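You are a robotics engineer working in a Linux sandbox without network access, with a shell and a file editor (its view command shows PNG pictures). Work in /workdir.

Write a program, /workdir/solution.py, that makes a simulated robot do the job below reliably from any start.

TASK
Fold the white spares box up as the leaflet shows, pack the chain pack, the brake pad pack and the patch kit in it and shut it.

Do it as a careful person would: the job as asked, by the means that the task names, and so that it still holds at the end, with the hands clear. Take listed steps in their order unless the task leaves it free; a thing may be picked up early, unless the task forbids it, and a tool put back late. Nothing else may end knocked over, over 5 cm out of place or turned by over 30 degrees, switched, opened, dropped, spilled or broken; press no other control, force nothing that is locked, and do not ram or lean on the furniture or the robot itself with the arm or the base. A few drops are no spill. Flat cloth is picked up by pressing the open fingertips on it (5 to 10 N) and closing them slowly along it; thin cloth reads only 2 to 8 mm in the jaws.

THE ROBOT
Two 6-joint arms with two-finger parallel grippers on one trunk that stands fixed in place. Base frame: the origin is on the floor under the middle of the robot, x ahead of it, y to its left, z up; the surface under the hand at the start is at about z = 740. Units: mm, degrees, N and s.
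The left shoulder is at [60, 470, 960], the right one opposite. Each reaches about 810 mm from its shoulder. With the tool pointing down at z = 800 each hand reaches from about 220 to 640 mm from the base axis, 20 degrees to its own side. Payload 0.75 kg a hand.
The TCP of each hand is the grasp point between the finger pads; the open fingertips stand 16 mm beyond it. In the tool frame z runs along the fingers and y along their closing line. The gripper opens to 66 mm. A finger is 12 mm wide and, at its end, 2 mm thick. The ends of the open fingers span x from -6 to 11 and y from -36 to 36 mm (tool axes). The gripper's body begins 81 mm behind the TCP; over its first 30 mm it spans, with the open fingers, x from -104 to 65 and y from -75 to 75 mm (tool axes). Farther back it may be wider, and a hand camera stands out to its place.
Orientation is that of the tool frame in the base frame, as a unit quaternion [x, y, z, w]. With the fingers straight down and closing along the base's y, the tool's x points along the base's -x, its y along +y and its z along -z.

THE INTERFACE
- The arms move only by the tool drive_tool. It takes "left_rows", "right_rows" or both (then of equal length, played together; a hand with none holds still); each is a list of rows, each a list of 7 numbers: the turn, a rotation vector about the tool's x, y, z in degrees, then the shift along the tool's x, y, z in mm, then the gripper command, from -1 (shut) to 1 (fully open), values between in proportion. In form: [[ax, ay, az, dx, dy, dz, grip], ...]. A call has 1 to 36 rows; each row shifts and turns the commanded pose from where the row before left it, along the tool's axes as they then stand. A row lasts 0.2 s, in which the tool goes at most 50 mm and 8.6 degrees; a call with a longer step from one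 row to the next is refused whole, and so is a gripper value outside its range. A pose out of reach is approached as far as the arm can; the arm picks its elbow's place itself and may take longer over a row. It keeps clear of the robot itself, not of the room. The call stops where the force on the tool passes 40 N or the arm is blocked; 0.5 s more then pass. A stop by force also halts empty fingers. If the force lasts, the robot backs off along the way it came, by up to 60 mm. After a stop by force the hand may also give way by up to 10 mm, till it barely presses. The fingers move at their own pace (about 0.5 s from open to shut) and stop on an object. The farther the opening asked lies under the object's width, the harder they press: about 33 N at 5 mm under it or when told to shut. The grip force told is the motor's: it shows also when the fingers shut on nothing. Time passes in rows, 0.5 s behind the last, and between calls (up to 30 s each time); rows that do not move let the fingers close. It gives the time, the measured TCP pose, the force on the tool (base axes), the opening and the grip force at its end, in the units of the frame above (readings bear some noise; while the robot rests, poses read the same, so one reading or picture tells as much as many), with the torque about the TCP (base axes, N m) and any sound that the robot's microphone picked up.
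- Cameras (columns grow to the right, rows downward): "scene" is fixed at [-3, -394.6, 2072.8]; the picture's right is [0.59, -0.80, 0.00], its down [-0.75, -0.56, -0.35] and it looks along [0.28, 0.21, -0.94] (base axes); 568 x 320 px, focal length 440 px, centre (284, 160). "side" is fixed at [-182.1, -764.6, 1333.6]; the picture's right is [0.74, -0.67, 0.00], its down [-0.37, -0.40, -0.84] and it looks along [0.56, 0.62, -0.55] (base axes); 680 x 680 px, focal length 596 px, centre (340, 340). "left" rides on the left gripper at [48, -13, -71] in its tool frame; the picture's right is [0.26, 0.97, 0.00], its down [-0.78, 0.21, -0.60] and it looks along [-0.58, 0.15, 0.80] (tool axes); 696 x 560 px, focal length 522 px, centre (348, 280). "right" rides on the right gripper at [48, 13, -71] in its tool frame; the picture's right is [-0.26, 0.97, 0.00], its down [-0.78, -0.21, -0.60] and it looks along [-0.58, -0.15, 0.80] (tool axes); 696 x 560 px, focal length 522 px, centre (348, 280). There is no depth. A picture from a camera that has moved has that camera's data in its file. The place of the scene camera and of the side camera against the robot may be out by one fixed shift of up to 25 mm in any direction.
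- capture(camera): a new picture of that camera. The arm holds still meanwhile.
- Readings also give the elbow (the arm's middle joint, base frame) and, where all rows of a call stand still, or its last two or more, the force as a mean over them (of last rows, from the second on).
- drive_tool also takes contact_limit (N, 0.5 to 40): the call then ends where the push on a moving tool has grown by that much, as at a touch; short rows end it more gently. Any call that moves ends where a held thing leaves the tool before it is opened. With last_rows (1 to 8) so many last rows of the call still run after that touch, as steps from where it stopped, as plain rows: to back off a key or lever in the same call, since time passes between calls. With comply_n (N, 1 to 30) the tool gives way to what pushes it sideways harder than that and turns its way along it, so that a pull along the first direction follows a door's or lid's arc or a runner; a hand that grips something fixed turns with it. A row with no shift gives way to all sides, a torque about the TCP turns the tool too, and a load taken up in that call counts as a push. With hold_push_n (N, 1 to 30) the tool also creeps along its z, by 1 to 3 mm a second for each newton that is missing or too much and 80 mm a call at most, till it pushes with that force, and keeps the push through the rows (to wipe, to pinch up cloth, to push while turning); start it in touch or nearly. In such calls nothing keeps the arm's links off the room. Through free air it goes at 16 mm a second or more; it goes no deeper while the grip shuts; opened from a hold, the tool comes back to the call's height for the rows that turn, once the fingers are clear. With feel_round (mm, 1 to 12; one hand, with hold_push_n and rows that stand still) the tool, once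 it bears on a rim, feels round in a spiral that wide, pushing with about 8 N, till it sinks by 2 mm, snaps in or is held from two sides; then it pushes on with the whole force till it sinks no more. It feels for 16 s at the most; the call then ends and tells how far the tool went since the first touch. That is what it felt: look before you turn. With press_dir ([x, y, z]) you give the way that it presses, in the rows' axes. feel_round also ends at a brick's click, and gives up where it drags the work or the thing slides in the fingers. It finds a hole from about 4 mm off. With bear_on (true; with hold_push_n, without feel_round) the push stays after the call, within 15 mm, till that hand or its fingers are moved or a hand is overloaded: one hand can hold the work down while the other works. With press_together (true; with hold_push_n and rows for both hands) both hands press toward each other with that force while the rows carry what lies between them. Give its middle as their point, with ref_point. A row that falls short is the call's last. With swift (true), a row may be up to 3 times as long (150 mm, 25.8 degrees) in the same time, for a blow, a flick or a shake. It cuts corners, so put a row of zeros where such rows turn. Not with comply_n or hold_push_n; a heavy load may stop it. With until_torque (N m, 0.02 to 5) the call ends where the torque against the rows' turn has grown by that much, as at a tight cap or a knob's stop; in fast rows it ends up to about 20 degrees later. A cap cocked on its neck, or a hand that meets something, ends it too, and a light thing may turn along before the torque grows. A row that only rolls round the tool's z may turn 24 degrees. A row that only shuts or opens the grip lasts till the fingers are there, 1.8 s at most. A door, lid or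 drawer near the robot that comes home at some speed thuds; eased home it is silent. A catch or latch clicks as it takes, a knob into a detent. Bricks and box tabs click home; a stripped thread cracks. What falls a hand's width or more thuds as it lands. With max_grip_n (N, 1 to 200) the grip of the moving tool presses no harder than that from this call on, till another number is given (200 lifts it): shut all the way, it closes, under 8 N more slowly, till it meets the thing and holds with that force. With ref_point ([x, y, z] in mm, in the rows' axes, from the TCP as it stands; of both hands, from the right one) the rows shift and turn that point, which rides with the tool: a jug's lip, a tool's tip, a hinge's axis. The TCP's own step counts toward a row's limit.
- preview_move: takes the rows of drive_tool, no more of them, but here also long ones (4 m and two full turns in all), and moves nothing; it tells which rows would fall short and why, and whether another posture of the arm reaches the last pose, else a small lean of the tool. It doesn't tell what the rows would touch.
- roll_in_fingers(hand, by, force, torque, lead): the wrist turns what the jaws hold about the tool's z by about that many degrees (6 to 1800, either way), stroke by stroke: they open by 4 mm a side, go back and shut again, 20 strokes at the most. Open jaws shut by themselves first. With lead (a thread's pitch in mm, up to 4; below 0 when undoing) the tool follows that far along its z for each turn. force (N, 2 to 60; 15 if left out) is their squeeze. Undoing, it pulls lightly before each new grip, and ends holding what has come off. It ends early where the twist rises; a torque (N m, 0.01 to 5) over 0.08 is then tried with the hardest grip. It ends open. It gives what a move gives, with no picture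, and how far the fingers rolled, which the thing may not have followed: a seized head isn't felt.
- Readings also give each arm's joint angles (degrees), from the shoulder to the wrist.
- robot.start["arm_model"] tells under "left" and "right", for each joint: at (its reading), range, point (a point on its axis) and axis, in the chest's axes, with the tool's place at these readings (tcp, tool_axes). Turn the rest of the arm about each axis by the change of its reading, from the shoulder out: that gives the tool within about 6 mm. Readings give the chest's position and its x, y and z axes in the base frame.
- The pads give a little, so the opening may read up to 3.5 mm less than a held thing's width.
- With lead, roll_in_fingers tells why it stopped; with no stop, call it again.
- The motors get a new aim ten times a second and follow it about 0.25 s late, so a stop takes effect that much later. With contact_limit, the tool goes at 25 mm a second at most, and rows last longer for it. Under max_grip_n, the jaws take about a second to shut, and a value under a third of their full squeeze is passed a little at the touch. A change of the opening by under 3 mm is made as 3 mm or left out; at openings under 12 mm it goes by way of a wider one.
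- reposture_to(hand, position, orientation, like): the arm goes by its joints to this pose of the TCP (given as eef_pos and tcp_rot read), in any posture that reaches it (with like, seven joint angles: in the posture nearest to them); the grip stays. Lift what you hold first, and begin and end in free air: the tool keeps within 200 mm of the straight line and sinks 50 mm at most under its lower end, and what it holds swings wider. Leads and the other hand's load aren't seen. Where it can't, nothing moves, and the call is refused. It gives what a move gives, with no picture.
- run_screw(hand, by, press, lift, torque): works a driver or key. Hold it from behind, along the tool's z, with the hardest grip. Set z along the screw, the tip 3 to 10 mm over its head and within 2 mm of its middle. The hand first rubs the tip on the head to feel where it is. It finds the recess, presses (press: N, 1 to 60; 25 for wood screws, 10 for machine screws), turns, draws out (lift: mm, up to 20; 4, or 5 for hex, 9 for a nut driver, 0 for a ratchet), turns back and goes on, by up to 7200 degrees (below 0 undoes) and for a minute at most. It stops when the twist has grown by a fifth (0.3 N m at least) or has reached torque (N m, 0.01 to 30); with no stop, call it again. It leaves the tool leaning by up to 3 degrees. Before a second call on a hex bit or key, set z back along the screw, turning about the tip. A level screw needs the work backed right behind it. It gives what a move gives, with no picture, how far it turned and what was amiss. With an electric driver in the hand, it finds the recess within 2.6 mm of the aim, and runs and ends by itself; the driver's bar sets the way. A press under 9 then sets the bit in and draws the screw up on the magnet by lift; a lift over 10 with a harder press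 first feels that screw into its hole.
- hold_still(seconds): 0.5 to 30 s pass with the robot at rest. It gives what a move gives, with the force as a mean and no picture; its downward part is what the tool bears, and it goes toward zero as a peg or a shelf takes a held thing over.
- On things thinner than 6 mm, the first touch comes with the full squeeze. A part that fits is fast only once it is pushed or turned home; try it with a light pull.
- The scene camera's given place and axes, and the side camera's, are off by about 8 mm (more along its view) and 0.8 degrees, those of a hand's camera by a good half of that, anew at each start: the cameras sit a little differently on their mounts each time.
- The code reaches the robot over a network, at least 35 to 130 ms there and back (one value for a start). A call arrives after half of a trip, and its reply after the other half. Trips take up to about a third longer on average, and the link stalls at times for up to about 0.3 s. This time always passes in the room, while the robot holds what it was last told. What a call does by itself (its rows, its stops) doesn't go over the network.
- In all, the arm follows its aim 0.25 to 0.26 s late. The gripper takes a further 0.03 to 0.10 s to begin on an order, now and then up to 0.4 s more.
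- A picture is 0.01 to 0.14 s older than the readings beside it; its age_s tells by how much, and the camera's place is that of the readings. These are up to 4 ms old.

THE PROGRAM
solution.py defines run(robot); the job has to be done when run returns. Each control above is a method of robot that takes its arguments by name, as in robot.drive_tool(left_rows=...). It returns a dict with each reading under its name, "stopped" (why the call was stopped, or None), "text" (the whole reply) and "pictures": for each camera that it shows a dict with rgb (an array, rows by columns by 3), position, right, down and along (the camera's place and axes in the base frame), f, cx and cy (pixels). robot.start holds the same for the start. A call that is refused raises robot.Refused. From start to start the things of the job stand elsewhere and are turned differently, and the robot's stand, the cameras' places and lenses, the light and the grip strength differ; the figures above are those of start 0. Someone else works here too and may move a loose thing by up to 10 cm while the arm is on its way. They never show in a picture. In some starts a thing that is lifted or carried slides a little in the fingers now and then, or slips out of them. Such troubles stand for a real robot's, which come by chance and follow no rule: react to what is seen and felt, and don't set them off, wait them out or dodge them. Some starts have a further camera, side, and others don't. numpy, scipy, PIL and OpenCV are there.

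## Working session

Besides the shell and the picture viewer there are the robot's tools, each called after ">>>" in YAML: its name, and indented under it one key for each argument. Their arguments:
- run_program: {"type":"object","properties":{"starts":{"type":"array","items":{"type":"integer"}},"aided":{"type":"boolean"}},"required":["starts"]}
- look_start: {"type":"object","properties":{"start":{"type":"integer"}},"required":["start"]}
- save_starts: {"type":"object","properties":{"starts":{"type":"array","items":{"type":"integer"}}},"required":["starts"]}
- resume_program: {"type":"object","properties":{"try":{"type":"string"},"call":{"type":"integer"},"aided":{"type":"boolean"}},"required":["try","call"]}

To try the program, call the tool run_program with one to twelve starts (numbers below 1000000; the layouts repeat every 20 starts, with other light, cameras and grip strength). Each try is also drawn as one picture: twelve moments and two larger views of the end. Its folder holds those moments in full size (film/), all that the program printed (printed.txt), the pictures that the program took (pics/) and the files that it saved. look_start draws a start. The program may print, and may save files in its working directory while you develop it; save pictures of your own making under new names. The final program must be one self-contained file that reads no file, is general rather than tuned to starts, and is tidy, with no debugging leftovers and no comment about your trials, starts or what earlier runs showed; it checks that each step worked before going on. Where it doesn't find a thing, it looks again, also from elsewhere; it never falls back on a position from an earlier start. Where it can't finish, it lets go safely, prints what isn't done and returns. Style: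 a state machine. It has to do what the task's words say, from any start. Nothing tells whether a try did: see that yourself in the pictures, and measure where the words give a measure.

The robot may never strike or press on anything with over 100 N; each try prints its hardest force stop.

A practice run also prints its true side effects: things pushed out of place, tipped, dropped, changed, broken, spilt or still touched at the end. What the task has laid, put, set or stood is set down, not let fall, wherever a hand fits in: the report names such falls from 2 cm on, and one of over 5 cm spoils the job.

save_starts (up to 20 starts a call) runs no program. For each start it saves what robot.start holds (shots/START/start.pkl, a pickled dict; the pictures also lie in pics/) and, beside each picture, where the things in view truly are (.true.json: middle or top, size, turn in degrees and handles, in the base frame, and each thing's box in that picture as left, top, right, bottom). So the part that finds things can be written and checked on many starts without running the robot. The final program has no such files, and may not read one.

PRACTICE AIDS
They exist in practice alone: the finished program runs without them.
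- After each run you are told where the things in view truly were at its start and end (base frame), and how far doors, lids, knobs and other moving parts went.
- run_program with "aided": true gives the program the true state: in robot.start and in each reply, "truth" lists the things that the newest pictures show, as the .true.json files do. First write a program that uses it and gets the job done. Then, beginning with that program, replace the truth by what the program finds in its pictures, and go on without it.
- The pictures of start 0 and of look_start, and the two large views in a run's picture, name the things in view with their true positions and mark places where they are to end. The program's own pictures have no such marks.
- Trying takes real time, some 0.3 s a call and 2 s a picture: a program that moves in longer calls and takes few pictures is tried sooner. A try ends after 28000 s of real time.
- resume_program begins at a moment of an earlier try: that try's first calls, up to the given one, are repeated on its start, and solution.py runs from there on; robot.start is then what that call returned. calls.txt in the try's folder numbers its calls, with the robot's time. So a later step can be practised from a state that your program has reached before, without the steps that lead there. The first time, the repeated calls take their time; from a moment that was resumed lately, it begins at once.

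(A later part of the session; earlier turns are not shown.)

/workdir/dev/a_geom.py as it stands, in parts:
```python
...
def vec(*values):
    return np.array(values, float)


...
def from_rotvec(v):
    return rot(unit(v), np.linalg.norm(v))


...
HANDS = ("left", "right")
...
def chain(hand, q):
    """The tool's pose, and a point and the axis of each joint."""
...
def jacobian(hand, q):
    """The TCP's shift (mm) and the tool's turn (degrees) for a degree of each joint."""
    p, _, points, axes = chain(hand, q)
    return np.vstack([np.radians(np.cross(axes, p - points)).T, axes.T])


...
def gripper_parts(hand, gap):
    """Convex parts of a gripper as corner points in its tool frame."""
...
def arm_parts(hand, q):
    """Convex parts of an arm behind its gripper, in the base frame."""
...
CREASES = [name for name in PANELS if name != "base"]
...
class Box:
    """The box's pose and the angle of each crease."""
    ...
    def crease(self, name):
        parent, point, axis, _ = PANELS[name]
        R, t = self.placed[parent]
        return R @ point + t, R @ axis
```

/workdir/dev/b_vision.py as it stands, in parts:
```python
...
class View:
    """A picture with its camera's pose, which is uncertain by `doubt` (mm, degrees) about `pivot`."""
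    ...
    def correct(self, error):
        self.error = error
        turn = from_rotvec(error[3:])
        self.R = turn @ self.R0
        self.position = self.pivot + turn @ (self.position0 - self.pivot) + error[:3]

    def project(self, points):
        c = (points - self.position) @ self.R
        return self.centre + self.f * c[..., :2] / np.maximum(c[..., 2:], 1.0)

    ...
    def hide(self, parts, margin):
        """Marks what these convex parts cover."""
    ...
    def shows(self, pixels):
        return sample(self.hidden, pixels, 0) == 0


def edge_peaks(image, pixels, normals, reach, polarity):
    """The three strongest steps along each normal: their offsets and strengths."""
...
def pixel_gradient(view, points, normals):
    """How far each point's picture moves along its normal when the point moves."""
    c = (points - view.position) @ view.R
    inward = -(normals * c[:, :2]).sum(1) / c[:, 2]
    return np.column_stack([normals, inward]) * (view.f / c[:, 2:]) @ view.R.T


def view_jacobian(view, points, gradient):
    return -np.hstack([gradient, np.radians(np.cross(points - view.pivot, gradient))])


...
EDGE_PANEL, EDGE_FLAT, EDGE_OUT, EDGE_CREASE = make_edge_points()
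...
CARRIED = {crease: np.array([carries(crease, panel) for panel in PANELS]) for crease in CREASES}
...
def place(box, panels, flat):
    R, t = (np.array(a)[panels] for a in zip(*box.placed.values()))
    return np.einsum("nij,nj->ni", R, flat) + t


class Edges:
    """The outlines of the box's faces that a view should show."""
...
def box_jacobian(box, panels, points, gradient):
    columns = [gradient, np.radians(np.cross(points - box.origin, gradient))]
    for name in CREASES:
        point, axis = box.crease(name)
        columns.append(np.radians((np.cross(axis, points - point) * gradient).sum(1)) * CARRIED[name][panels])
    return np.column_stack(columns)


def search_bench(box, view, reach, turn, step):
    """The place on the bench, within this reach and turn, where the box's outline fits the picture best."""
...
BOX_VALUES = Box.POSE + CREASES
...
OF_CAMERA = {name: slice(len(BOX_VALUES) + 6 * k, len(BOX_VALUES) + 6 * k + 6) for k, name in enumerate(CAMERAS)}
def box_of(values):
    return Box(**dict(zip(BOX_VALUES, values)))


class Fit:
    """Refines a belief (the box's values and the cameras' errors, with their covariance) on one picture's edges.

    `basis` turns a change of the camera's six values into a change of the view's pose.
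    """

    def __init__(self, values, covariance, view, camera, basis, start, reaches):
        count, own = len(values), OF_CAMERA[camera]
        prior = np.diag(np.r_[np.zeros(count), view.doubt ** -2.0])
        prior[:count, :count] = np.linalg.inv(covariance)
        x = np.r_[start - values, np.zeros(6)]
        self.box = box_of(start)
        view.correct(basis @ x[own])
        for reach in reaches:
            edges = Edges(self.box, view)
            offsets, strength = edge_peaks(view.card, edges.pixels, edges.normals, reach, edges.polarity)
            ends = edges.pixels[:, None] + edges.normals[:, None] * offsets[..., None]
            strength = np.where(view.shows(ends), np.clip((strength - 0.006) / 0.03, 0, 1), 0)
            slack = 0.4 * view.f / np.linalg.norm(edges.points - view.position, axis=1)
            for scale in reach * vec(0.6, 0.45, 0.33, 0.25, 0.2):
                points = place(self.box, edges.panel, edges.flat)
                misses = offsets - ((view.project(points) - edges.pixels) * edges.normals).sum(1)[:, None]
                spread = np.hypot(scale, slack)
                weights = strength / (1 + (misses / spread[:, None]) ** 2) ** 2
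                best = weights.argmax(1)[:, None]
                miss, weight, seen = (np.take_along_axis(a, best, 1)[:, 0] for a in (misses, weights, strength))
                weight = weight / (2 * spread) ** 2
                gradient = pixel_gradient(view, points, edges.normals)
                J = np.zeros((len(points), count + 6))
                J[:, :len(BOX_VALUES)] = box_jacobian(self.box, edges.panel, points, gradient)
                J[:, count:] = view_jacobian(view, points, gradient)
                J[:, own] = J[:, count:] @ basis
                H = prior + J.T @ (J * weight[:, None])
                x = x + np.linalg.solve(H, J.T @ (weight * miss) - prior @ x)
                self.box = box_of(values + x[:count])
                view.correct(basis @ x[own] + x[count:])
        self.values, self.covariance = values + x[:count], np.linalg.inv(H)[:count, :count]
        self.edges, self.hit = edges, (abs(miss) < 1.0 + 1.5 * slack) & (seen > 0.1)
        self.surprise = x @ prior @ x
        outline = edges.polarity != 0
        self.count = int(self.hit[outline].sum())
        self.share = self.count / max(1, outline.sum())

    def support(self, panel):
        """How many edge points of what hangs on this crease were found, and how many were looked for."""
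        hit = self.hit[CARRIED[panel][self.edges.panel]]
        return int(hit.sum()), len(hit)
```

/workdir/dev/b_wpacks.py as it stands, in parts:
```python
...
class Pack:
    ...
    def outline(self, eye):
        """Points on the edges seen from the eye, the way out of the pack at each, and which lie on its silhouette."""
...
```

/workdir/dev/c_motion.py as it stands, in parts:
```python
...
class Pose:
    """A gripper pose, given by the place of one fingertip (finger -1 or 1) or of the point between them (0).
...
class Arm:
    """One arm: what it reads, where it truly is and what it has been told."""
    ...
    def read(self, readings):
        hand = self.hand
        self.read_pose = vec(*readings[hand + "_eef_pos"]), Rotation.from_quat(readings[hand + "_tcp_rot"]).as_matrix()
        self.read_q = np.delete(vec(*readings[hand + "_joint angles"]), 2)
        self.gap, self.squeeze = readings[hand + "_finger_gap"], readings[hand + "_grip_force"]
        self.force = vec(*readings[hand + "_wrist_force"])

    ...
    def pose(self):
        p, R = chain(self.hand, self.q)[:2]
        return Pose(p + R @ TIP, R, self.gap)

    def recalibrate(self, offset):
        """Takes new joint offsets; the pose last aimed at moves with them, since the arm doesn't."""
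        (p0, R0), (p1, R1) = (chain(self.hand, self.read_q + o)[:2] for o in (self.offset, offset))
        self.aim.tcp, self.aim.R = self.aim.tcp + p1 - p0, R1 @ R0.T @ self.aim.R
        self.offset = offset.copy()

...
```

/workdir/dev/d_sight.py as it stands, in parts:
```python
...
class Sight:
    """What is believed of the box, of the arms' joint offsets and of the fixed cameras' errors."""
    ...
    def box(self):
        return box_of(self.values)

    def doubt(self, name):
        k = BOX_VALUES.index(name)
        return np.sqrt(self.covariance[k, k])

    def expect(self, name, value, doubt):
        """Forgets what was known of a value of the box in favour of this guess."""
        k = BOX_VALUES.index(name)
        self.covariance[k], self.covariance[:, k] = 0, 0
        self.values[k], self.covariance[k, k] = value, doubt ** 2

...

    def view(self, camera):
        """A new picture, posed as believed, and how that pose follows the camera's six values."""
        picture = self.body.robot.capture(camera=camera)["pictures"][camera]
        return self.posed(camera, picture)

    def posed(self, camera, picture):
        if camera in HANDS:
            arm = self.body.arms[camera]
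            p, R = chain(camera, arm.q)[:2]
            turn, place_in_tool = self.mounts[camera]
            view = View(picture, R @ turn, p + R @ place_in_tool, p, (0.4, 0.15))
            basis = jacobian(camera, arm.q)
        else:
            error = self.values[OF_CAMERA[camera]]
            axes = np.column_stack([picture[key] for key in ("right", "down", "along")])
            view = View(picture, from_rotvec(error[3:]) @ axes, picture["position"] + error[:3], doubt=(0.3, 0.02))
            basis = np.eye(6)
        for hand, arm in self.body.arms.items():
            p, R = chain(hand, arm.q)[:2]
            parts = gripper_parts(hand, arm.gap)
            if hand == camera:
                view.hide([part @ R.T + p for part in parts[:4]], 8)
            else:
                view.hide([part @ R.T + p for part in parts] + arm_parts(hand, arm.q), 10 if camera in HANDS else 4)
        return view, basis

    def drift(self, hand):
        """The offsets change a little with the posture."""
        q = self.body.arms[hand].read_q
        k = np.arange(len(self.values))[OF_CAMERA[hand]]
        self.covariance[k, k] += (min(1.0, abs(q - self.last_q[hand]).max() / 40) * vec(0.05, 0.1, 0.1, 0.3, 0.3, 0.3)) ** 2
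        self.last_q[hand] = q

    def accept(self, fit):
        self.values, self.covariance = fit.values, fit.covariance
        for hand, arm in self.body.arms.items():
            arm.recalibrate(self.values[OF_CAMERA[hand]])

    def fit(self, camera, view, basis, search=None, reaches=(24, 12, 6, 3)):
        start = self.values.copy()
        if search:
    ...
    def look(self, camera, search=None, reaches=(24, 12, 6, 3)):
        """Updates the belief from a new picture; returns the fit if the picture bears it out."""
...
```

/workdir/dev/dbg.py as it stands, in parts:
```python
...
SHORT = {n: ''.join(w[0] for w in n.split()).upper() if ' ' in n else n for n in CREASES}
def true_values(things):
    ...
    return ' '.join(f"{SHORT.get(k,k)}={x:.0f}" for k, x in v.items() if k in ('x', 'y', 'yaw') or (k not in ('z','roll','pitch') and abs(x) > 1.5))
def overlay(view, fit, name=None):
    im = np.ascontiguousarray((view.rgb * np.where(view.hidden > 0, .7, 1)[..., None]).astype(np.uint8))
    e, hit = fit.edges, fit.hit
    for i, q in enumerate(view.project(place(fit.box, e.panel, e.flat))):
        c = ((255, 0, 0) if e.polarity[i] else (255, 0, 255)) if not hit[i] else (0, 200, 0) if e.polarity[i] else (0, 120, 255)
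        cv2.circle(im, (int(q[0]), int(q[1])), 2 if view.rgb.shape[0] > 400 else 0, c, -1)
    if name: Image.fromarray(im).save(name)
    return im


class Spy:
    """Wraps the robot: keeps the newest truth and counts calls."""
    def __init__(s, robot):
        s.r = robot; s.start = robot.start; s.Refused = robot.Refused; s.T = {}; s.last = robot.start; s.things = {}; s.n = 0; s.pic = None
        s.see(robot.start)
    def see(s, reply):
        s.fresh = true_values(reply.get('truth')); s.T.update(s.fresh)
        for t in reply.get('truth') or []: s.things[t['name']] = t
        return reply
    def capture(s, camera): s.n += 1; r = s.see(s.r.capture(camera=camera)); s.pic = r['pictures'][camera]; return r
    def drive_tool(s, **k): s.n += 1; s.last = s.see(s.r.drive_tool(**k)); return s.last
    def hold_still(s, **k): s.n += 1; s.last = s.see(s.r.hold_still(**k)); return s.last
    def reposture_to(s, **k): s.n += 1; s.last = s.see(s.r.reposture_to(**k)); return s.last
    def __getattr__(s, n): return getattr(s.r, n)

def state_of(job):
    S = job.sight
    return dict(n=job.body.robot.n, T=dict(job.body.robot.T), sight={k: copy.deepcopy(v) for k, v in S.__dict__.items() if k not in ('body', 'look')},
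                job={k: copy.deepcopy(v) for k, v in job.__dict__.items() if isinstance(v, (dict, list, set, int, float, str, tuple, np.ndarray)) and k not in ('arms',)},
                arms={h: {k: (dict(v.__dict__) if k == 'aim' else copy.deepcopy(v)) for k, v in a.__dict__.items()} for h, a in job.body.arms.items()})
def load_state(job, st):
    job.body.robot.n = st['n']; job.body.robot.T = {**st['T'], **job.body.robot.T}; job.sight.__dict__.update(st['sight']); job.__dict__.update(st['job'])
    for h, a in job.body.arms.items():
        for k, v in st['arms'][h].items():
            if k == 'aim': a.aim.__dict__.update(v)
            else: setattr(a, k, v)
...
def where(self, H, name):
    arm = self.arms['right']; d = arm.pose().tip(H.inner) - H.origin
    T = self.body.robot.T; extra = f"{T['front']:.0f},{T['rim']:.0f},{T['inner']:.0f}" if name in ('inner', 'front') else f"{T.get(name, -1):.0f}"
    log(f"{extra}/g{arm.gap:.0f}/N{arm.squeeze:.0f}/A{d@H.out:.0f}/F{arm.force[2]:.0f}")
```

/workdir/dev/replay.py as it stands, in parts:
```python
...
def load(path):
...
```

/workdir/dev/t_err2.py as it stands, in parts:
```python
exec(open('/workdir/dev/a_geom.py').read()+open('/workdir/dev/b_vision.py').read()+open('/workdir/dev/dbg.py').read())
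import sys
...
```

```bash
cd /workdir/dev; cat > bench.py <<'E'
"""bench.py [-v] run-glob ... : refits logged looks unseeded; lists those that fail or end wrong"""
import sys,os
os.environ['OMP_NUM_THREADS']='1'; os.environ['OPENBLAS_NUM_THREADS']='1'
from replay import *
from multiprocessing import Pool
def one(p):
    S,d=load(p); T=d['T']; keep=[]; F=S.fit
    def fit(camera,view,*a,**k):
        f=F(camera,view,*a,**k); keep.append(f); return f
    S.fit=fit
    def err(): return {k:S.box[k]-x for k,x in T.items() if k!='tilt' and abs(S.box[k]-x)>max(4 if k in 'xy' else 1.5 if k=='yaw' else 5,0)}
    e0=err(); d0={k:S.doubt(k) for k in e0}; t=time.process_time(); ok=S.look(d['camera'],*d['args'][0],**d['args'][1]); t=time.process_time()-t; e1=err(); f=ok or keep[-1]
    bad={k:x for k,x in e1.items() if abs(x)>3*S.doubt(k) and (k not in e0 or abs(e0[k])<3.5*d0[k])}
    s=lambda e,dd: ' '.join(f'{SHORT.get(k,k)}{x:+.0f}~{dd(k):.0f}' for k,x in e.items())
    return bool(ok),bool(bad),t,f"{p.split('/')[-2][:3]}/{p[-7:-4]}{d['camera'][0]} {'ok' if ok else 'NO'} {f.count} {f.share:.2f} | {s(e0,d0.get) if len(e0)<7 else 'many'} | {s(e1,S.doubt) if ok else ''}"
if __name__=='__main__':
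    cv2.setNumThreads(1)
    ps=sorted(p for g in sys.argv[1:] if g[0]!='-' for p in glob.glob(f'/workdir/runs/{g}/look_*.pkl'))
    R=Pool(2).map(one,ps)
    for ok,bad,t,s in R:
        if '-q' not in sys.argv and (not ok or bad or '-v' in sys.argv): print(s)
    print(len(R),'looks; nofit',sum(not r[0] for r in R),'wrong',sum(r[0] and r[1] for r in R),'mean s',round(np.mean([r[2] for r in R]),2))
E
python3 bench.py '03[2-9]*' '04*' '05*' '06*' 2>&1 | tail -70
```

```text
034/168r NO 34 0.41 | y+11~6 rim+21~4 inner-23~4 | 
034/179r NO 36 0.51 | y+7~6 | 
034/185r NO 28 0.42 | y+11~6 | 
035/173r NO 42 0.68 | y+6~6 rim+24~4 inner-36~4 | 
035/179r NO 41 0.65 | y+7~6 | 
037/109r NO 33 0.38 | x+13~2 FS-6~1 | 
038/115r NO 56 0.55 | x+28~2 | 
039/103l NO 15 0.42 | x-6~5 y-7~5 | 
039/125r NO 17 0.31 | x+7~3 yaw+2~1 | 
039/170r NO 20 0.40 | y+5~12 inner-18~1 | 
039/175r NO 56 0.67 | y+6~6 rim+19~4 inner-33~4 | 
039/180r NO 37 0.47 | y+8~6 rim+26~4 inner-32~4 | 
039/186r NO 44 0.65 | y+7~6 yaw-2~2 | 
039/198r NO 15 0.41 | y+11~5 | 
040/141r NO 8 0.14 | x+10~3 yaw+4~1 | 
040/173r NO 22 0.46 | y+9~6 rim+10~4 inner-15~4 | 
040/179r NO 24 0.48 | rim+11~4 inner-29~4 | 
040/184r NO 44 0.64 | y+4~6 rim+29~4 inner-37~4 | 
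040/189r NO 35 0.53 | y+9~6 rim+33~4 inner-40~4 | 
040/195r NO 25 0.36 | y+23~6 | 
040/201r NO 21 0.29 | y+27~6 | 
040/207r NO 22 0.31 | y+28~6 | 
040/213r NO 32 0.47 | y+28~6 | 
041/189r NO 28 0.39 | y+9~6 rim+33~4 inner-40~4 | 
041/195r NO 31 0.67 | y+10~6 rim+45~4 inner-45~4 | 
041/213r NO 20 0.54 | y+10~5 | 
046/167r NO 20 0.71 | y+6~6 inner-9~4 | 
047/204r NO 38 0.68 | y+8~6 yaw-2~2 front-13~8 | 
050/297r NO 20 0.87 |  | 
050/303r NO 12 0.32 | x+5~5 yaw+5~2 | 
050/333r NO 15 0.71 |  | 
051/312r NO 4 1.00 |  | 
051/318r NO 13 0.35 | yaw+4~2 | 
051/371r NO 11 0.79 | flap-12~8 | 
051/378l NO 19 1.00 | x-8~5 | 
052/274r NO 29 0.67 | yaw+2~2 | 
053/283r NO 17 0.74 |  | 
053/289r NO 6 0.16 | x+6~5 yaw+5~2 | 
053/296r NO 18 0.51 | NW-20~8 | 
053/329r NO 14 0.67 | flap-8~8 | 
053/336l NO 18 1.00 | x-5~5 | 
054/347r NO 28 0.35 | back+12~8 | 
054/358l ok 47 0.80 | y-6~1 back+49~8 FBE-9~0 NBE-8~1 lid-25~8 | y-6~1 back+49~4 FBE-9~0 NBE-8~1 lid-25~7
054/361r NO 39 0.34 | y+4~2 yaw-2~0 | 
054/367l NO 0 0.00 | back+86~3 FBE-7~1 NBE-7~1 lid-36~4 flap-50~1 | 
055/347r NO 29 0.45 | back+12~8 | 
056/174r ok 38 0.93 | FBE-8~6 | FBE-6~1
056/192r NO 21 0.75 | y+6~6 inner-8~4 | 
056/206r NO 15 1.00 |  | 
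056/221r ok 43 0.96 | rim-18~6 inner+22~6 | rim-18~6 inner+22~6
056/241r NO 12 0.71 | y+10~5 | 
056/259r ok 70 0.96 | FS-7~0 NS-7~0 inner-6~2 | FS-7~0 NS-7~0 inner-6~2
056/299r NO 15 0.79 |  | 
056/305r NO 10 0.28 | yaw+3~2 | 
056/345r NO 10 0.71 | flap-7~8 | 
056/352l NO 20 0.87 | x-9~5 | 
056/364r NO 32 0.41 | lid+8~8 | 
057/352l NO 19 1.00 | x-9~5 | 
058/367l ok 62 0.73 | back+15~8 lid+9~8 | back+15~4 lid+9~7
058/370r NO 38 0.68 |  | 
058/377l NO 0 0.00 | x-18~4 y-33~4 yaw-35~2 lid+15~4 flap+70~1 | 
059/377r ok 44 0.80 | back+15~8 lid+9~8 | back+16~5 lid+9~6
059/429l NO 20 1.00 |  | 
060/430l NO 23 1.00 |  | 
061/360l NO 19 0.90 |  | 
062/361l NO 19 0.83 |  | 
062/441r NO 21 0.88 |  | 
063/361l NO 18 1.00 |  | 
063/432r NO 13 0.87 |  | 
239 looks; nofit 73 wrong 7 mean s 0.04
```

```bash
cd /workdir/dev; sed -n 28,89p y2.py; python3 - <<'E'
exec(open('scan.py').read())
for n in range(20):
    th=json.load(open(glob.glob(f'/workdir/shots/{n}/pics/*scene.true.json')[0]))['things']; v=true_values(th); b=Box(x=v['x'],y=v['y'],yaw=v['yaw'])
    P=place(b,EDGE_PANEL,EDGE_FLAT); bd=[t for t in th if t['name']=='spares board'][0]; lf=[t for t in th if 'leaflet' in t['name']]
    st=pickle.load(open(f'/workdir/shots/{n}/start.pkl','rb'))
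    print(n,f"{v['x']:.0f},{v['y']:.0f},{v['yaw']:.0f}",'ext',P.min(0)[:2].round(),P.max(0)[:2].round(),'board',bd['centre'][:2],bd['yaw'],'leaf',lf and (lf[0]['centre'][:2],lf[0]['yaw']),'side' in st['pictures'])
E
```

```text
    def thumb_up(self, name):
        arm, work, length = self.arms["right"], self.body.work, LENGTH[name]
        inset, top, press, pull = min(9, (FULL_GAP - length) / 2), 44, 20, PULL
        hinge = self.over_crease(name, lambda h: [h.thumb(inset, LEVEL, FULL_GAP), h.thumb(inset, top, 40)])
        angle = self.sight.box[name]
        self.sight.stirred(8, 2)
        self.body.move("right", *(hinge.thumb(inset, LEVEL, FULL_GAP, h, pace=pace) for h, pace in ((25, 20), (8, 8))))
        work("right", hinge.thumb(inset, LEVEL, FULL_GAP, pace=4), hinge.thumb(inset, LEVEL, FULL_GAP, press=press))
        for _ in range(3):
            gap = gap_on_edge(length, inset, angle, LEVEL)
            work("right", *[hinge.thumb(inset, LEVEL, gap, 0, press, pull, grip=0)] * 3, max_grip_n=SQ); log('|'); self.where(hinge,name)
            leans = np.linspace(LEVEL, top, 9)[1:]
            gaps = [arm.gap - gap + gap_on_edge(length, inset, angle, lean) for lean in leans]
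            work("right", *(hinge.thumb(inset, lean, g, 0, press, pull, grip=0) for lean, g in zip(leans, gaps))); self.where(hinge,name)
            held = arm.gap > gaps[-1] - 8
            work("right", hinge.thumb(inset, top, arm.gap, press=6, grip=0), hinge.thumb(inset, top - 12, min(FULL_GAP, arm.gap + 14), press=8),
                 hinge.thumb(inset, 10, FULL_GAP, press=10), hinge.thumb(inset, LEVEL, FULL_GAP, press=press if held else 0), max_grip_n=200)
            angle = self.body.robot.T[name]
            if not held or angle > 45:
                break
        self.body.move("right", hinge.thumb(inset, LEVEL, FULL_GAP, 70))
        self.sight.expect(name, angle, 5)

    def fold_over(self, name, goal):
        def poses(hinge):
            inset, path, _ = fold_over_path(LENGTH[name], self.sight.box[name], goal)
            return [hinge.thumb(inset, lean, gap, press=16) for lean, gap in [(0, FULL_GAP)] + path]
        hinge = self.over_crease(name, poses)
        inset, path, peak = fold_over_path(LENGTH[name], self.sight.box[name], goal); log(f'a{inset:.0f} pk{peak:.0f}')
        self.sight.stirred(8, 2)
        self.body.move("right", *(hinge.thumb(inset, 0, FULL_GAP, h, pace=pace) for h, pace in ((60, 20), (8, 12))))
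        self.body.work("right", hinge.thumb(inset, 0, FULL_GAP, pace=4), *poses(hinge), poses(hinge)[-1], max_grip_n=200); self.where(hinge,name)
        back = [hinge.thumb(inset, lean, gap, press=8) for lean, gap in path[-2::-2] + [(0, FULL_GAP)]]
        self.body.work("right", *back)
        self.body.move("right", hinge.thumb(inset, 0, FULL_GAP, 70))
        self.sight.expect(name, sprung_back(peak), 5)
PULL,SQ=7,13
def attempt(job,f,name,*a):
    r=job.body.robot; body=job.body
    try: f(name,*a)
    except Setback as e: log(str(e)[:90]); body.move('right',body.arms['right'].pose().shifted(EZ*60)); body.anchor('right'); job.sight.stirred(10,2)
    job.sight.expect(name,r.T[name],5)
    flush(name,'->',r.T[name])

def run(robot):
    job=self=Job(Spy(robot)); watch(job); r=job.body.robot; body=job.body; restore(job)
    for name in ('near side','far side'):
        arm, work, length = self.arms["right"], self.body.work, LENGTH[name]
        inset, top, press, pull = min(9, (FULL_GAP - length) / 2), 44, 20, PULL
        hinge = self.over_crease(name, lambda h: [h.thumb(inset, LEVEL, FULL_GAP), h.thumb(inset, top, 40)])
        def rep():
            r.capture(camera='right'); d=[arm.pose().tip(f)-hinge.origin for f in (hinge.inner,hinge.outer)]
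            e=to_rotvec(arm.pose().R@arm.aim.R.T)
            print(r.n,f"{r.T[name]:.0f} g{arm.gap:.1f} N{arm.squeeze:.0f} A{d[0]@hinge.out:.1f},{d[0][2]+1.5:.1f},{d[0]@hinge.axis:.1f} B{d[1]@hinge.out:.1f},{d[1][2]+1.5:.1f}",arm.force,e,f"x{r.T['x']:.1f} t{r.T['tilt']}")
        self.body.move("right", *(hinge.thumb(inset, LEVEL, FULL_GAP, h, pace=pace) for h, pace in ((25, 20), (8, 8))))
        work("right", hinge.thumb(inset, LEVEL, FULL_GAP, pace=4), hinge.thumb(inset, LEVEL, FULL_GAP, press=press)); rep()
        gap = gap_on_edge(length, inset, 0, LEVEL)
        work("right", *[hinge.thumb(inset, LEVEL, gap, 0, press, pull, grip=0)] * 3, max_grip_n=SQ); rep()
        for lean in (3,9,15,21,27):
            work("right", hinge.thumb(inset, lean, arm.gap, 0, press, pull, grip=0)); rep()
        self.body.move("right", hinge.thumb(inset, 10, FULL_GAP, 70)); job.sight.stirred(8,2)
0 374,-262,4 ext [ 218. -601.] [530. -62.] board [411.0, 125.0] -106.0 leaf [] True
1 431,-94,-28 ext [ 187. -424.] [618. 118.] board [400.0, 273.0] -97.0 leaf [] True
2 361,-222,5 ext [ 204. -561.] [519. -21.] board [380.0, 109.0] -80.0 leaf [] True
3 412,-222,-6 ext [ 247. -562.] [572. -20.] board [366.0, 124.0] -84.0 leaf [] True
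4 393,-241,12 ext [ 225. -582.] [580. -33.] board [385.0, 72.0] -80.0 leaf [] True
5 453,-96,11 ext [ 285. -438.] [637. 110.] board [393.0, 264.0] -95.0 leaf [] True
6 384,-227,-4 ext [ 229. -565.] [540. -26.] board [413.0, 63.0] -98.0 leaf [] True
7 358,-241,1 ext [ 206. -577.] [509. -44.] board [400.0, 103.0] -112.0 leaf [] True
8 397,-220,-4 ext [ 242. -558.] [552. -20.] board [377.0, 106.0] -96.0 leaf [] True
9 362,-261,3 ext [ 207. -598.] [516. -61.] board [366.0, 85.0] -80.0 leaf [] True
10 368,-241,19 ext [ 190. -581.] [582. -29.] board [365.0, 105.0] -107.0 leaf [] True
11 398,-257,0 ext [ 248. -592.] [549. -61.] board [384.0, 95.0] -90.0 leaf ([656.0, -284.0], -91.0) TrueTraceback (most recent call last):
  File "<stdin>", line 4, in <module>
IndexError: list index out of range
```

```bash
cd /workdir/dev; python3 - <<'E'
exec(open('scan.py').read())
for n in range(12,20):
    th=sum((json.load(open(f))['things'] for f in glob.glob(f'/workdir/shots/{n}/pics/*.true.json')),[]); v=true_values(th); b=Box(x=v['x'],y=v['y'],yaw=v['yaw'])
    P=place(b,EDGE_PANEL,EDGE_FLAT); bd=[t for t in th if t['name']=='spares board']
    st=pickle.load(open(f'/workdir/shots/{n}/start.pkl','rb'))
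    print(n,f"{v['x']:.0f},{v['y']:.0f},{v['yaw']:.0f}",'ext',P.min(0)[:2].round(),P.max(0)[:2].round(),'board',bd and (bd[0]['centre'][:2],bd[0]['yaw']),'side' in st['pictures'])
print([ (n,'side' in pickle.load(open(f'/workdir/shots/{n}/start.pkl','rb'))['pictures']) for n in range(20) if 'side' not in pickle.load(open(f'/workdir/shots/{n}/start.pkl','rb'))['pictures']])
E
python3 - <<'E'
from PIL import Image
import glob
W=Image.new('RGB',(1400,1000))
for n in range(20):
    im=Image.open(glob.glob(f'/workdir/shots/{n}/pics/*scene.png')[0]).convert('RGB').crop((110,20,460,270)); W.paste(im.resize((280,200)),(n%5*280,n//5*200))
W.crop((0,0,1400,800)).save('/tmp/a.png')
E
cat s1.py s2.py; head -30 ../runs/032_start0/printed.txt | cut -c1-200
```

```text
12 422,-221,-3 ext [ 267. -558.] [576. -21.] board [] True
13 375,-244,7 ext [ 214. -584.] [542. -41.] board ([370.0, 123.0], -70.0) True
14 401,-214,-1 ext [ 249. -550.] [552. -16.] board ([401.0, 74.0], -80.0) True
15 368,-256,-15 ext [ 168. -598.] [542. -46.] board ([396.0, 113.0], -112.0) True
16 375,-236,2 ext [ 222. -572.] [528. -37.] board ([379.0, 71.0], -95.0) True
17 432,-261,-17 ext [ 223. -601.] [609. -50.] board ([403.0, 105.0], -98.0) True
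18 369,-249,-0 ext [ 219. -583.] [520. -52.] board ([406.0, 86.0], -84.0) True
19 366,-224,0 ext [ 216. -558.] [516. -27.] board ([377.0, 123.0], -108.0) True
[]
exec(open('scan.py').read())
base={'far side':90,'near side':90,'front':90,'rim':90,'inner':90,**{f'{a} {b} ear':88 for a in('far','near') for b in ('front','back')}}
b2={**base,'far wing':42,'near wing':42,'flap':42}
for x in (360,390,420):
  for y in (-135,-190):
    for yaw in (-30,-15,0,15,30):
        p={'x':x,'y':y,'yaw':yaw}; B=Box(**base,**p)
        far=max(B.at(138,-265)[0],B.at(138,-191)[0],B.at(76,-334)[0],B.at(98,83)[0]); near=min(B.at(-138,-265)[0],B.at(-76,-334)[0],B.at(-98,83)[0])
        print(x,y,yaw,f'{near:.0f}-{far:.0f}',' | '.join(cost(op,a,Box(**b,**p)).ljust(14) for b,op,*a in [(base,'thumb_stroke','far wing'),(b2,'fold_over','far wing',155),(base,'thumb_stroke','near wing'),(b2,'fold_over','near wing',155),(base,'thumb_stroke','flap')]))
import json,glob,numpy as np
for s in range(20):
    T={}
    for f in glob.glob(f'/workdir/shots/{s}/pics/*.true.json'):
        d=json.load(open(f)); d=d if isinstance(d,list) else d['things']
        for t in d: T[t['name']]=t
    def corners(t):
        a=np.radians(t['yaw']); R=np.array([[np.cos(a),-np.sin(a)],[np.sin(a),np.cos(a)]])
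        return np.array([t['centre'][:2]+R@(np.array([i,j])*t['size'][:2]/2) for i,j in((1,1),(1,-1),(-1,-1),(-1,1))])
    b=corners(T['spares board']); low=b[np.argsort(b[:,1])[:2]]; low=low[np.argsort(low[:,0])]
    P=[T[n] for n in('chain pack','brake pad pack','patch kit')]
    L=T.get('box leaflet')
    print(s,'box',T['white spares box']['centre'][:2],int((T['white spares box']['yaw']+360)%360-180),'board edge',low.round().astype(int).tolist(),'packs',[(int(p['centre'][0]),int(p['centre'][1]),int(p['yaw'])) for p in P],'miny',int(min(corners(p)[:,1].min() for p in P)),'leaf',L and L['centre'][:2],L and L.get('yaw'))
== survey @19 t=38 x=374 y=-262 yaw=4
shove [ 392. -222.] -> x=392 y=-225 yaw=4 [8 0 ] <21r NOFIT >
thumb far side -> 0.1 [92 0 -1 0 ] -0:g?61 0/g60/N9/A-8/F17 0/g47/N0/A-8/F18
thumb far side -> 3.8 [92 0 -1 0 ] -0:g?61 0/g61/N10/A-8/F19 4/g48/N0/A-8/F20
thumb far side -> 20.7 [92 0 -1 0 ] 4:g?62 4/g60/N10/A-8/F18 48/g49/N6/A-3/F15
thumb far side -> 36.4 [92 0 -1 0 ] 21:g?62 21/g61/N10/A-14/F20 77/g47/N8/A-10/F17
thumb far side -> 67.3 [93 0 -1 0 ] 36:g?62 50/g50/N5/A-20/F22 132/g16/N0/A-21/F20
pinch far side -> 73.8 [123 0 -1 0 ] 90/g2/N33/A1/F5 138/g2/N33/A-13/F10
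carry 400.0 -> x=391 y=-224 yaw=1 FS=74 [10 1 0 -1 0 ] g1.8
thumb near side -> 22.3 [45 0 1 0 ] -0:g?61 0/g60/N10/A-7/F24 50/g53/N8/A-3/F23
thumb near side -> 45.1 [45 0 1 0 ] 22:g?62 23/g59/N10/A-13/F25 90/g43/N0/A-12/F21
thumb near side -> 71.9 [45 0 1 0 ] 45:g?61 58/g49/N4/A-25/F20 140/g16/N9/A-25/F34
pinch near side -> 75.2 [61 0 1 0 ] 89/g2/N32/A-2/F2 139/g2/N32/A-18/F9
== sides @93 t=220 x=404 y=-225 yaw=-1 FS=73 NS=75
hold_ left -> None [4 30 0 ]
fold_ far front ear -> -1.2 !! the place is out of reach
fold_ near front ear -> 75.0 [88 78 -1 ] g1.8 148 g1.8
fold_ near back ear -> 74.4 [99 78 1 ] g1.8 146 g1.8
fold_ far back ear -> 74.5 [88 78 1 ] g1.8 146 g1.8
== ears @128 t=292 x=406 y=-217 yaw=-4 FS=74 NS=76 FBE=74 NFE=75 NBE=74
```

View /tmp/a.png

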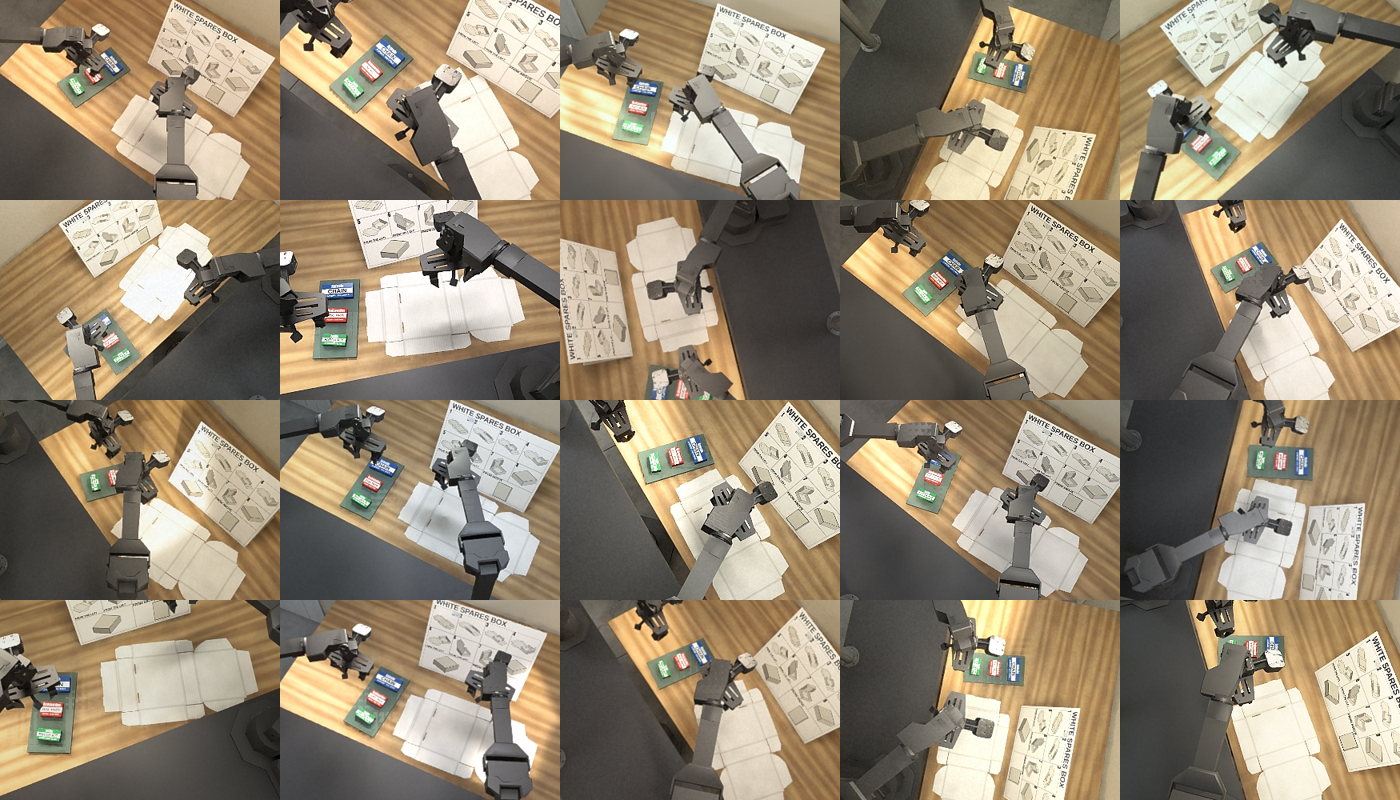

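```bash
cd /workdir/runs/063_start0; ls pics | grep png | tail -12 | tr '\n' ' '; python3 -c "
from PIL import Image
import glob
L=sorted(glob.glob('pics/*left.png')); R=sorted(glob.glob('pics/*right.png'))
fs=[L[-5],R[-2],L[-4],L[-1]]; print(fs)
W=Image.new('RGB',(1392,280))
for k,f in enumerate(fs): W.paste(Image.open(f).convert('RGB').resize((348,280)),(348*k,0))
W.save('/tmp/a.png')"
```

```text
461_right.png 466_scene.png 468_left.png 470_left.png 475_right.png 481_left.png 482_left.png 486_right.png 490_left.png 493_left.png 495_left.png 502_left.png ['pics/482_left.png', 'pics/475_right.png', 'pics/490_left.png', 'pics/502_left.png']
```

View /tmp/a.png

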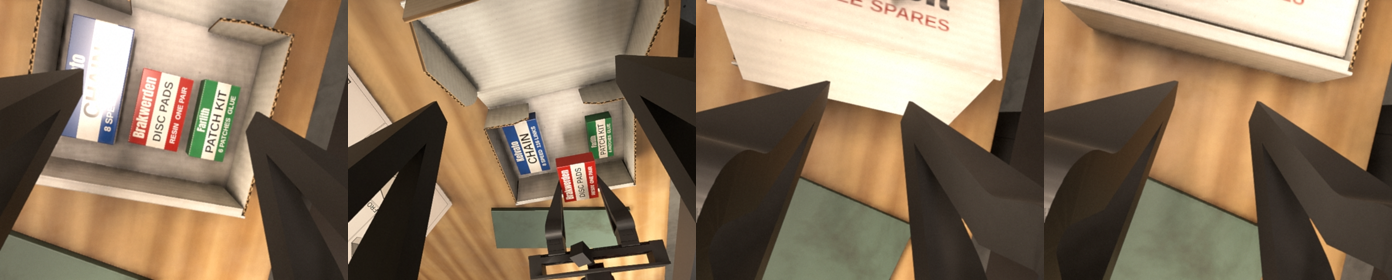

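```bash
cd /workdir/dev; cp b_vision.py old_b_vision_c8.py.txt; cp d_sight.py old_d_sight_c8.py.txt; python3 - <<'E'
s=open('b_vision.py').read()
a=s.index('class Fit:')
s=s[:a]+'''class Fit:
    """Refines a belief (the box's values and the cameras' errors, with their covariance) on the edges in some views.

    Each view has a `camera`, and a `basis` that turns a change of that camera's six values into one of its pose.
    """

    def __init__(self, values, covariance, views, start, reaches):
        self.prior, self.views, count = values, views, len(values)
        stiffness = np.diag(np.concatenate([np.zeros(count)] + [view.doubt ** -2.0 for view in views]))
        stiffness[:count, :count] = np.linalg.inv(covariance)
        x = self.apply(np.r_[start - values, np.zeros(6 * len(views))])
        for reach in reaches:
            found = [self.candidates(view, reach) for view in views]
            for scale in reach * vec(0.6, 0.4, 0.27, 0.2):
                terms = [self.terms(k, *found[k], scale) for k in range(len(views))]
                J, miss, weight, self.hit = (np.concatenate(parts) for parts in zip(*terms))
                H = stiffness + J.T @ (J * weight[:, None])
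                x = self.apply(x + np.linalg.solve(H, J.T @ (weight * miss) - stiffness @ x))
        self.covariance = np.linalg.inv(H)[:count, :count]
        self.edges = [edges for edges, _, _ in found] #dev
        self.panel = np.concatenate([edges.panel for edges, _, _ in found])
        self.outline = np.concatenate([edges.polarity != 0 for edges, _, _ in found])
        self.count, self.sought = int((self.hit & self.outline).sum()), int(self.outline.sum())
        self.share = self.count / max(1, self.sought)
        self.surprise = x @ stiffness @ x
        self.merit = self.hit.sum() - 0.7 * (self.sought - self.count) - 0.25 * (~self.hit & ~self.outline).sum() - self.surprise / 2

    def apply(self, x):
        count = len(self.prior)
        self.values = self.prior + x[:count]
        self.box = box_of(self.values)
        for view, own in zip(self.views, x[count:].reshape(-1, 6)):
            view.correct(view.basis @ x[OF_CAMERA[view.camera]] + own)
        return x

    def candidates(self, view, reach):
        edges = Edges(self.box, view)
        offsets, strength = edge_peaks(view.card, edges.pixels, edges.normals, reach, edges.polarity)
        ends = edges.pixels[:, None] + edges.normals[:, None] * offsets[..., None]
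        return edges, offsets, np.where(view.shows(ends), np.clip((strength - 0.006) / 0.03, 0, 1), 0)

    def terms(self, k, edges, offsets, strength, scale):
        """For each edge point of a view: how it moves with the values, its miss, its weight, and whether it was found."""
        view, count = self.views[k], len(self.prior)
        points = place(self.box, edges.panel, edges.flat)
        slack = 0.4 * view.f / np.linalg.norm(points - view.position, axis=1)
        misses = offsets - ((view.project(points) - edges.pixels) * edges.normals).sum(1)[:, None]
        spread = np.hypot(scale, slack)
        weights = strength / (1 + (misses / spread[:, None]) ** 2) ** 2
        best = weights.argmax(1)[:, None]
        miss, weight, seen = (np.take_along_axis(a, best, 1)[:, 0] for a in (misses, weights, strength))
        gradient = pixel_gradient(view, points, edges.normals)
        J = np.zeros((len(points), count + 6 * len(self.views)))
        J[:, :len(BOX_VALUES)] = box_jacobian(self.box, edges.panel, points, gradient)
        J[:, count + 6 * k:count + 6 * k + 6] = by_view = view_jacobian(view, points, gradient)
        J[:, OF_CAMERA[view.camera]] = by_view @ view.basis
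        return J, miss, weight / (2 * spread) ** 2, (abs(miss) < 1.0 + 1.5 * slack) & (seen > 0.1)

    def bears_out(self, crease):
        """Whether the edges of what hangs on this crease were found."""
        own = CARRIED[crease][self.panel]
        return self.hit[own].sum() >= max(6, 0.6 * (own & self.outline).sum())
'''
open('b_vision.py','w').write(s)
s=open('d_sight.py').read()
a=s.index('    def view(self, camera):')
s=s[:a]+'''    def view(self, camera):
        """A new picture, posed as believed, with the robot masked out."""
        picture = self.body.robot.capture(camera=camera)["pictures"][camera]
        if camera in HANDS:
            arm = self.body.arms[camera]
            p, R = chain(camera, arm.q)[:2]
            turn, place_in_tool = self.mounts[camera]
            view = View(picture, R @ turn, p + R @ place_in_tool, p, (0.4, 0.15))
            view.basis = jacobian(camera, arm.q)
            self.drift(camera)
        else:
            error = self.values[OF_CAMERA[camera]]
            axes = np.column_stack([picture[key] for key in ("right", "down", "along")])
            view = View(picture, from_rotvec(error[3:]) @ axes, picture["position"] + error[:3], doubt=(0.3, 0.02))
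            view.basis = np.eye(6)
        view.camera = camera
        for hand, arm in self.body.arms.items():
            p, R = chain(hand, arm.q)[:2]
            parts = gripper_parts(hand, arm.gap)
            if hand == camera:
                view.hide([part @ R.T + p for part in parts[:4]], 8)
            else:
                view.hide([part @ R.T + p for part in parts] + arm_parts(hand, arm.q), 10 if camera in HANDS else 4)
        return view

    def drift(self, hand):
        """The offsets change a little with the posture."""
        q = self.body.arms[hand].read_q
        k = np.arange(len(self.values))[OF_CAMERA[hand]]
        self.covariance[k, k] += (min(1.0, abs(q - self.last_q[hand]).max() / 40) * vec(0.05, 0.1, 0.1, 0.3, 0.3, 0.3)) ** 2
        self.last_q[hand] = q

    def best_fit(self, views):
        """Fits the views from several starts: places on the bench first, then angles of each doubtful crease."""
        def fitted(start, reaches=(12, 6, 3)):
            return Fit(self.values, self.covariance, views, start, reaches)

        def better(best, fits):
            return max([best] + fits, key=lambda fit: fit.merit)
        best = better(fitted(self.values), [fitted(self.values, (24, 12, 6, 3))])
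        shift, turn = max(self.doubt("x"), self.doubt("y")), self.doubt("yaw")
        if shift > 2 and (best.share < 0.85 or shift > 20):
            reach = min(200, 8 + 3.5 * shift)
            for view in views:
                view.correct(np.zeros(6))
                start = self.values.copy()
                start[[0, 1, 5]] += search_bench(self.box, view, reach, min(180, 2 + 3.5 * turn), np.clip(reach / 12, 2.5, 12))
                best = better(best, [fitted(start), fitted(start, (24, 12, 6, 3))])
        for name in self.doubtful() * (1 if best.share > 0.8 else 2):
            k = BOX_VALUES.index(name)
            angles = self.values[k] + self.doubt(name) * np.linspace(-3, 3, 1 + 2 * int(np.ceil(self.doubt(name) / 3)))
            starts = [np.r_[best.values[:k], angle, best.values[k + 1:]] for angle in angles if -8 < angle < 125]
            best = better(best, [fitted(start, (8, 4, 3)) for start in starts])
        return better(best, [fitted(best.values, (6, 3))])

    def doubtful(self):
        return [name for name in CREASES if self.doubt(name) > 3 and name != "rim"]

    def look(self, *cameras, least=40):
        """Updates the belief from new pictures. True if they bear it out, False if they don't, None if they show too little."""
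        fit = self.best_fit([self.view(camera) for camera in cameras])
        self.fit = fit #dev
        if fit.count < least or fit.share < 0.68:
            return False if fit.sought >= 30 and fit.share < 0.5 else None
        unseen = [(name, self.box[name], self.doubt(name)) for name in self.doubtful() if not fit.bears_out(name)]
        self.values, self.covariance = fit.values, fit.covariance
        for guess in unseen:
            self.expect(*guess)
        for hand, arm in self.body.arms.items():
            arm.recalibrate(self.values[OF_CAMERA[hand]])
        return True
'''
open('d_sight.py','w').write(s)
s=open('dbg.py').read()
a=s.index('def overlay'); b=s.index('class Spy')
s=s[:a]+'''def overlay(fit):
    fit.apply(np.r_[fit.values - fit.prior, np.zeros(6 * len(fit.views))]); ims = []; n = 0
    for view, e in zip(fit.views, fit.edges):
        im = np.ascontiguousarray((view.rgb * np.where(view.hidden > 0, .7, 1)[..., None]).astype(np.uint8))
        for i, q in enumerate(view.project(place(fit.box, e.panel, e.flat))):
            c = ((255, 0, 0) if e.polarity[i] else (255, 0, 255)) if not fit.hit[n + i] else (0, 200, 0) if e.polarity[i] else (0, 120, 255)
            cv2.circle(im, (int(q[0]), int(q[1])), 2 if view.rgb.shape[0] > 400 else 0, c, -1)
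        n += len(e.panel); ims.append(im)
    return ims


'''+s[b:]
s=s.replace("if k not in ('body', 'look')}","if k not in ('body', 'look', 'fit')}")
open('dbg.py','w').write(s)
E
cat > replay.py <<'E'
"""replay.py out.png run/look_NNN.pkl ... : refits logged looks offline and draws them"""
import sys,glob,types
src=''.join(open(f).read() for f in sorted(glob.glob('/workdir/dev/[a-h]_*.py'))+['/workdir/dev/dbg.py']); exec(compile(src,'sol','exec'))
def load(path):
    d=pickle.load(open(path if path.startswith('/') else '/workdir/runs/'+path,'rb')); st=d['state']
    if 'pic' in d: d['pics']={d['camera']:d['pic']}; d['kw']={'least':12}
    pics={c:{**p,'rgb':cv2.imdecode(p['rgb'],1)} for c,p in d['pics'].items()}
    robot=types.SimpleNamespace(T={},capture=lambda camera:{'pictures':pics})
    body=types.SimpleNamespace(robot=robot,arms={})
    for h in HANDS:
        a=Arm.__new__(Arm); a.aim=Pose.__new__(Pose); body.arms[h]=a
    S=Sight.__new__(Sight); S.body=body
    job=types.SimpleNamespace(body=body,sight=S); load_state(job,st)
    return S,d
def errors(box,T): return ' '.join(f'{SHORT.get(k,k)}{box[k]-x:+.1f}' for k,x in T.items() if k!='tilt' and abs(box[k]-x)>(1.9 if k in('x','y') else .7 if k=='yaw' else 2.5))
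if __name__=='__main__':
    ims=[]
    for p in sys.argv[2:]:
        if '.pkl' not in p: a,b=p.split('/'); p=glob.glob(f'/workdir/runs/{a}*/look_{b}.pkl')[0]
        S,d=load(p); before=errors(S.box,d['T']); ok=S.look(*d['pics'],**d['kw']); f=S.fit
        print(p[14:],ok,f.count,round(f.share,2),round(f.surprise),'| before',before,'| after',errors(f.box,d['T']))
        ims+=[cv2.resize(im,(464,373),interpolation=cv2.INTER_AREA) if len(ims)+len(sys.argv)>4 else cv2.resize(im,(696,560)) for im in overlay(f)]
    n=3 if len(sys.argv)>4 else 2; ims=[cv2.resize(im,(464,373) if n==3 else (696,560)) for im in ims]
    while len(ims)%n: ims.append(ims[0]*0)
    Image.fromarray(np.vstack([np.hstack(ims[i:i+n]) for i in range(0,len(ims),n)])).save(sys.argv[1])
E
python3 - <<'E'
s=open('/workdir/dev/bench.py').read()
s=s.replace('''; keep=[]; F=S.fit
    def fit(camera,view,*a,**k):
        f=F(camera,view,*a,**k); keep.append(f); return f
    S.fit=fit''','').replace("S.look(d['camera'],*d['args'][0],**d['args'][1])","S.look(*d['pics'],**d['kw'])").replace("f=ok or keep[-1]","f=S.fit")
s=s.replace("{d['camera'][0]} {'ok' if ok else 'NO'}","{''.join(c[0] for c in d['pics'])} {ok}").replace("p.split('/')[-2][:3]","p.split('/')[-2].replace('_start','s')")
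open('/workdir/dev/bench.py','w').write(s)
E
python3 bench.py '03[2-9]*' '04*' '05*' '06*' 2>&1 | tail -70
```

```text
032s0/119r True 92 0.92 | y-5~3 yaw-3~1 | x+5~2 NBE+8~1
033s0/163r None 37 0.58 | inner-34~4 | 
034s0/163r None 36 0.56 | inner-34~4 | 
037s0/109r False 35 0.41 | x+13~2 FS-6~1 | 
038s0/115r None 57 0.56 | x+28~2 | 
039s0/170r None 29 0.63 | y+5~12 inner-18~1 | 
040s0/173r True 44 1.00 | y+9~6 rim+10~4 inner-15~4 | rim+11~3 inner-13~3
040s0/179r True 35 0.76 | rim+11~4 inner-29~4 | y-7~2 rim+15~3 inner-26~3
040s0/195r True 49 0.68 | y+23~6 | y+6~1 front+6~1
040s0/213r True 50 0.68 | y+28~6 | x+7~2 y+14~2
051s0/312r None 4 1.00 |  | 
054s0/358l True 48 0.80 | y-6~1 back+49~8 FBE-9~0 NBE-8~1 lid-25~8 | y-6~1 back+49~8 FBE-9~0 NBE-8~1 lid-25~8
054s0/361r False 40 0.35 | y+4~2 yaw-2~0 | 
054s0/367l False 29 0.48 | back+86~3 FBE-7~1 NBE-7~1 lid-36~4 flap-50~1 | 
056s0/174r True 44 0.90 | FBE-8~6 | FBE-6~1
056s0/221r True 62 0.83 | rim-18~6 inner+22~6 | rim-21~4 inner+20~4
056s0/259r True 70 0.96 | FS-7~0 NS-7~0 inner-6~2 | FS-7~0 NS-7~0 inner-6~2
058s0/377l None 33 0.54 | x-18~4 y-33~4 yaw-35~2 lid+15~4 flap+70~1 | 
239 looks; nofit 9 wrong 9 mean s 0.19
```

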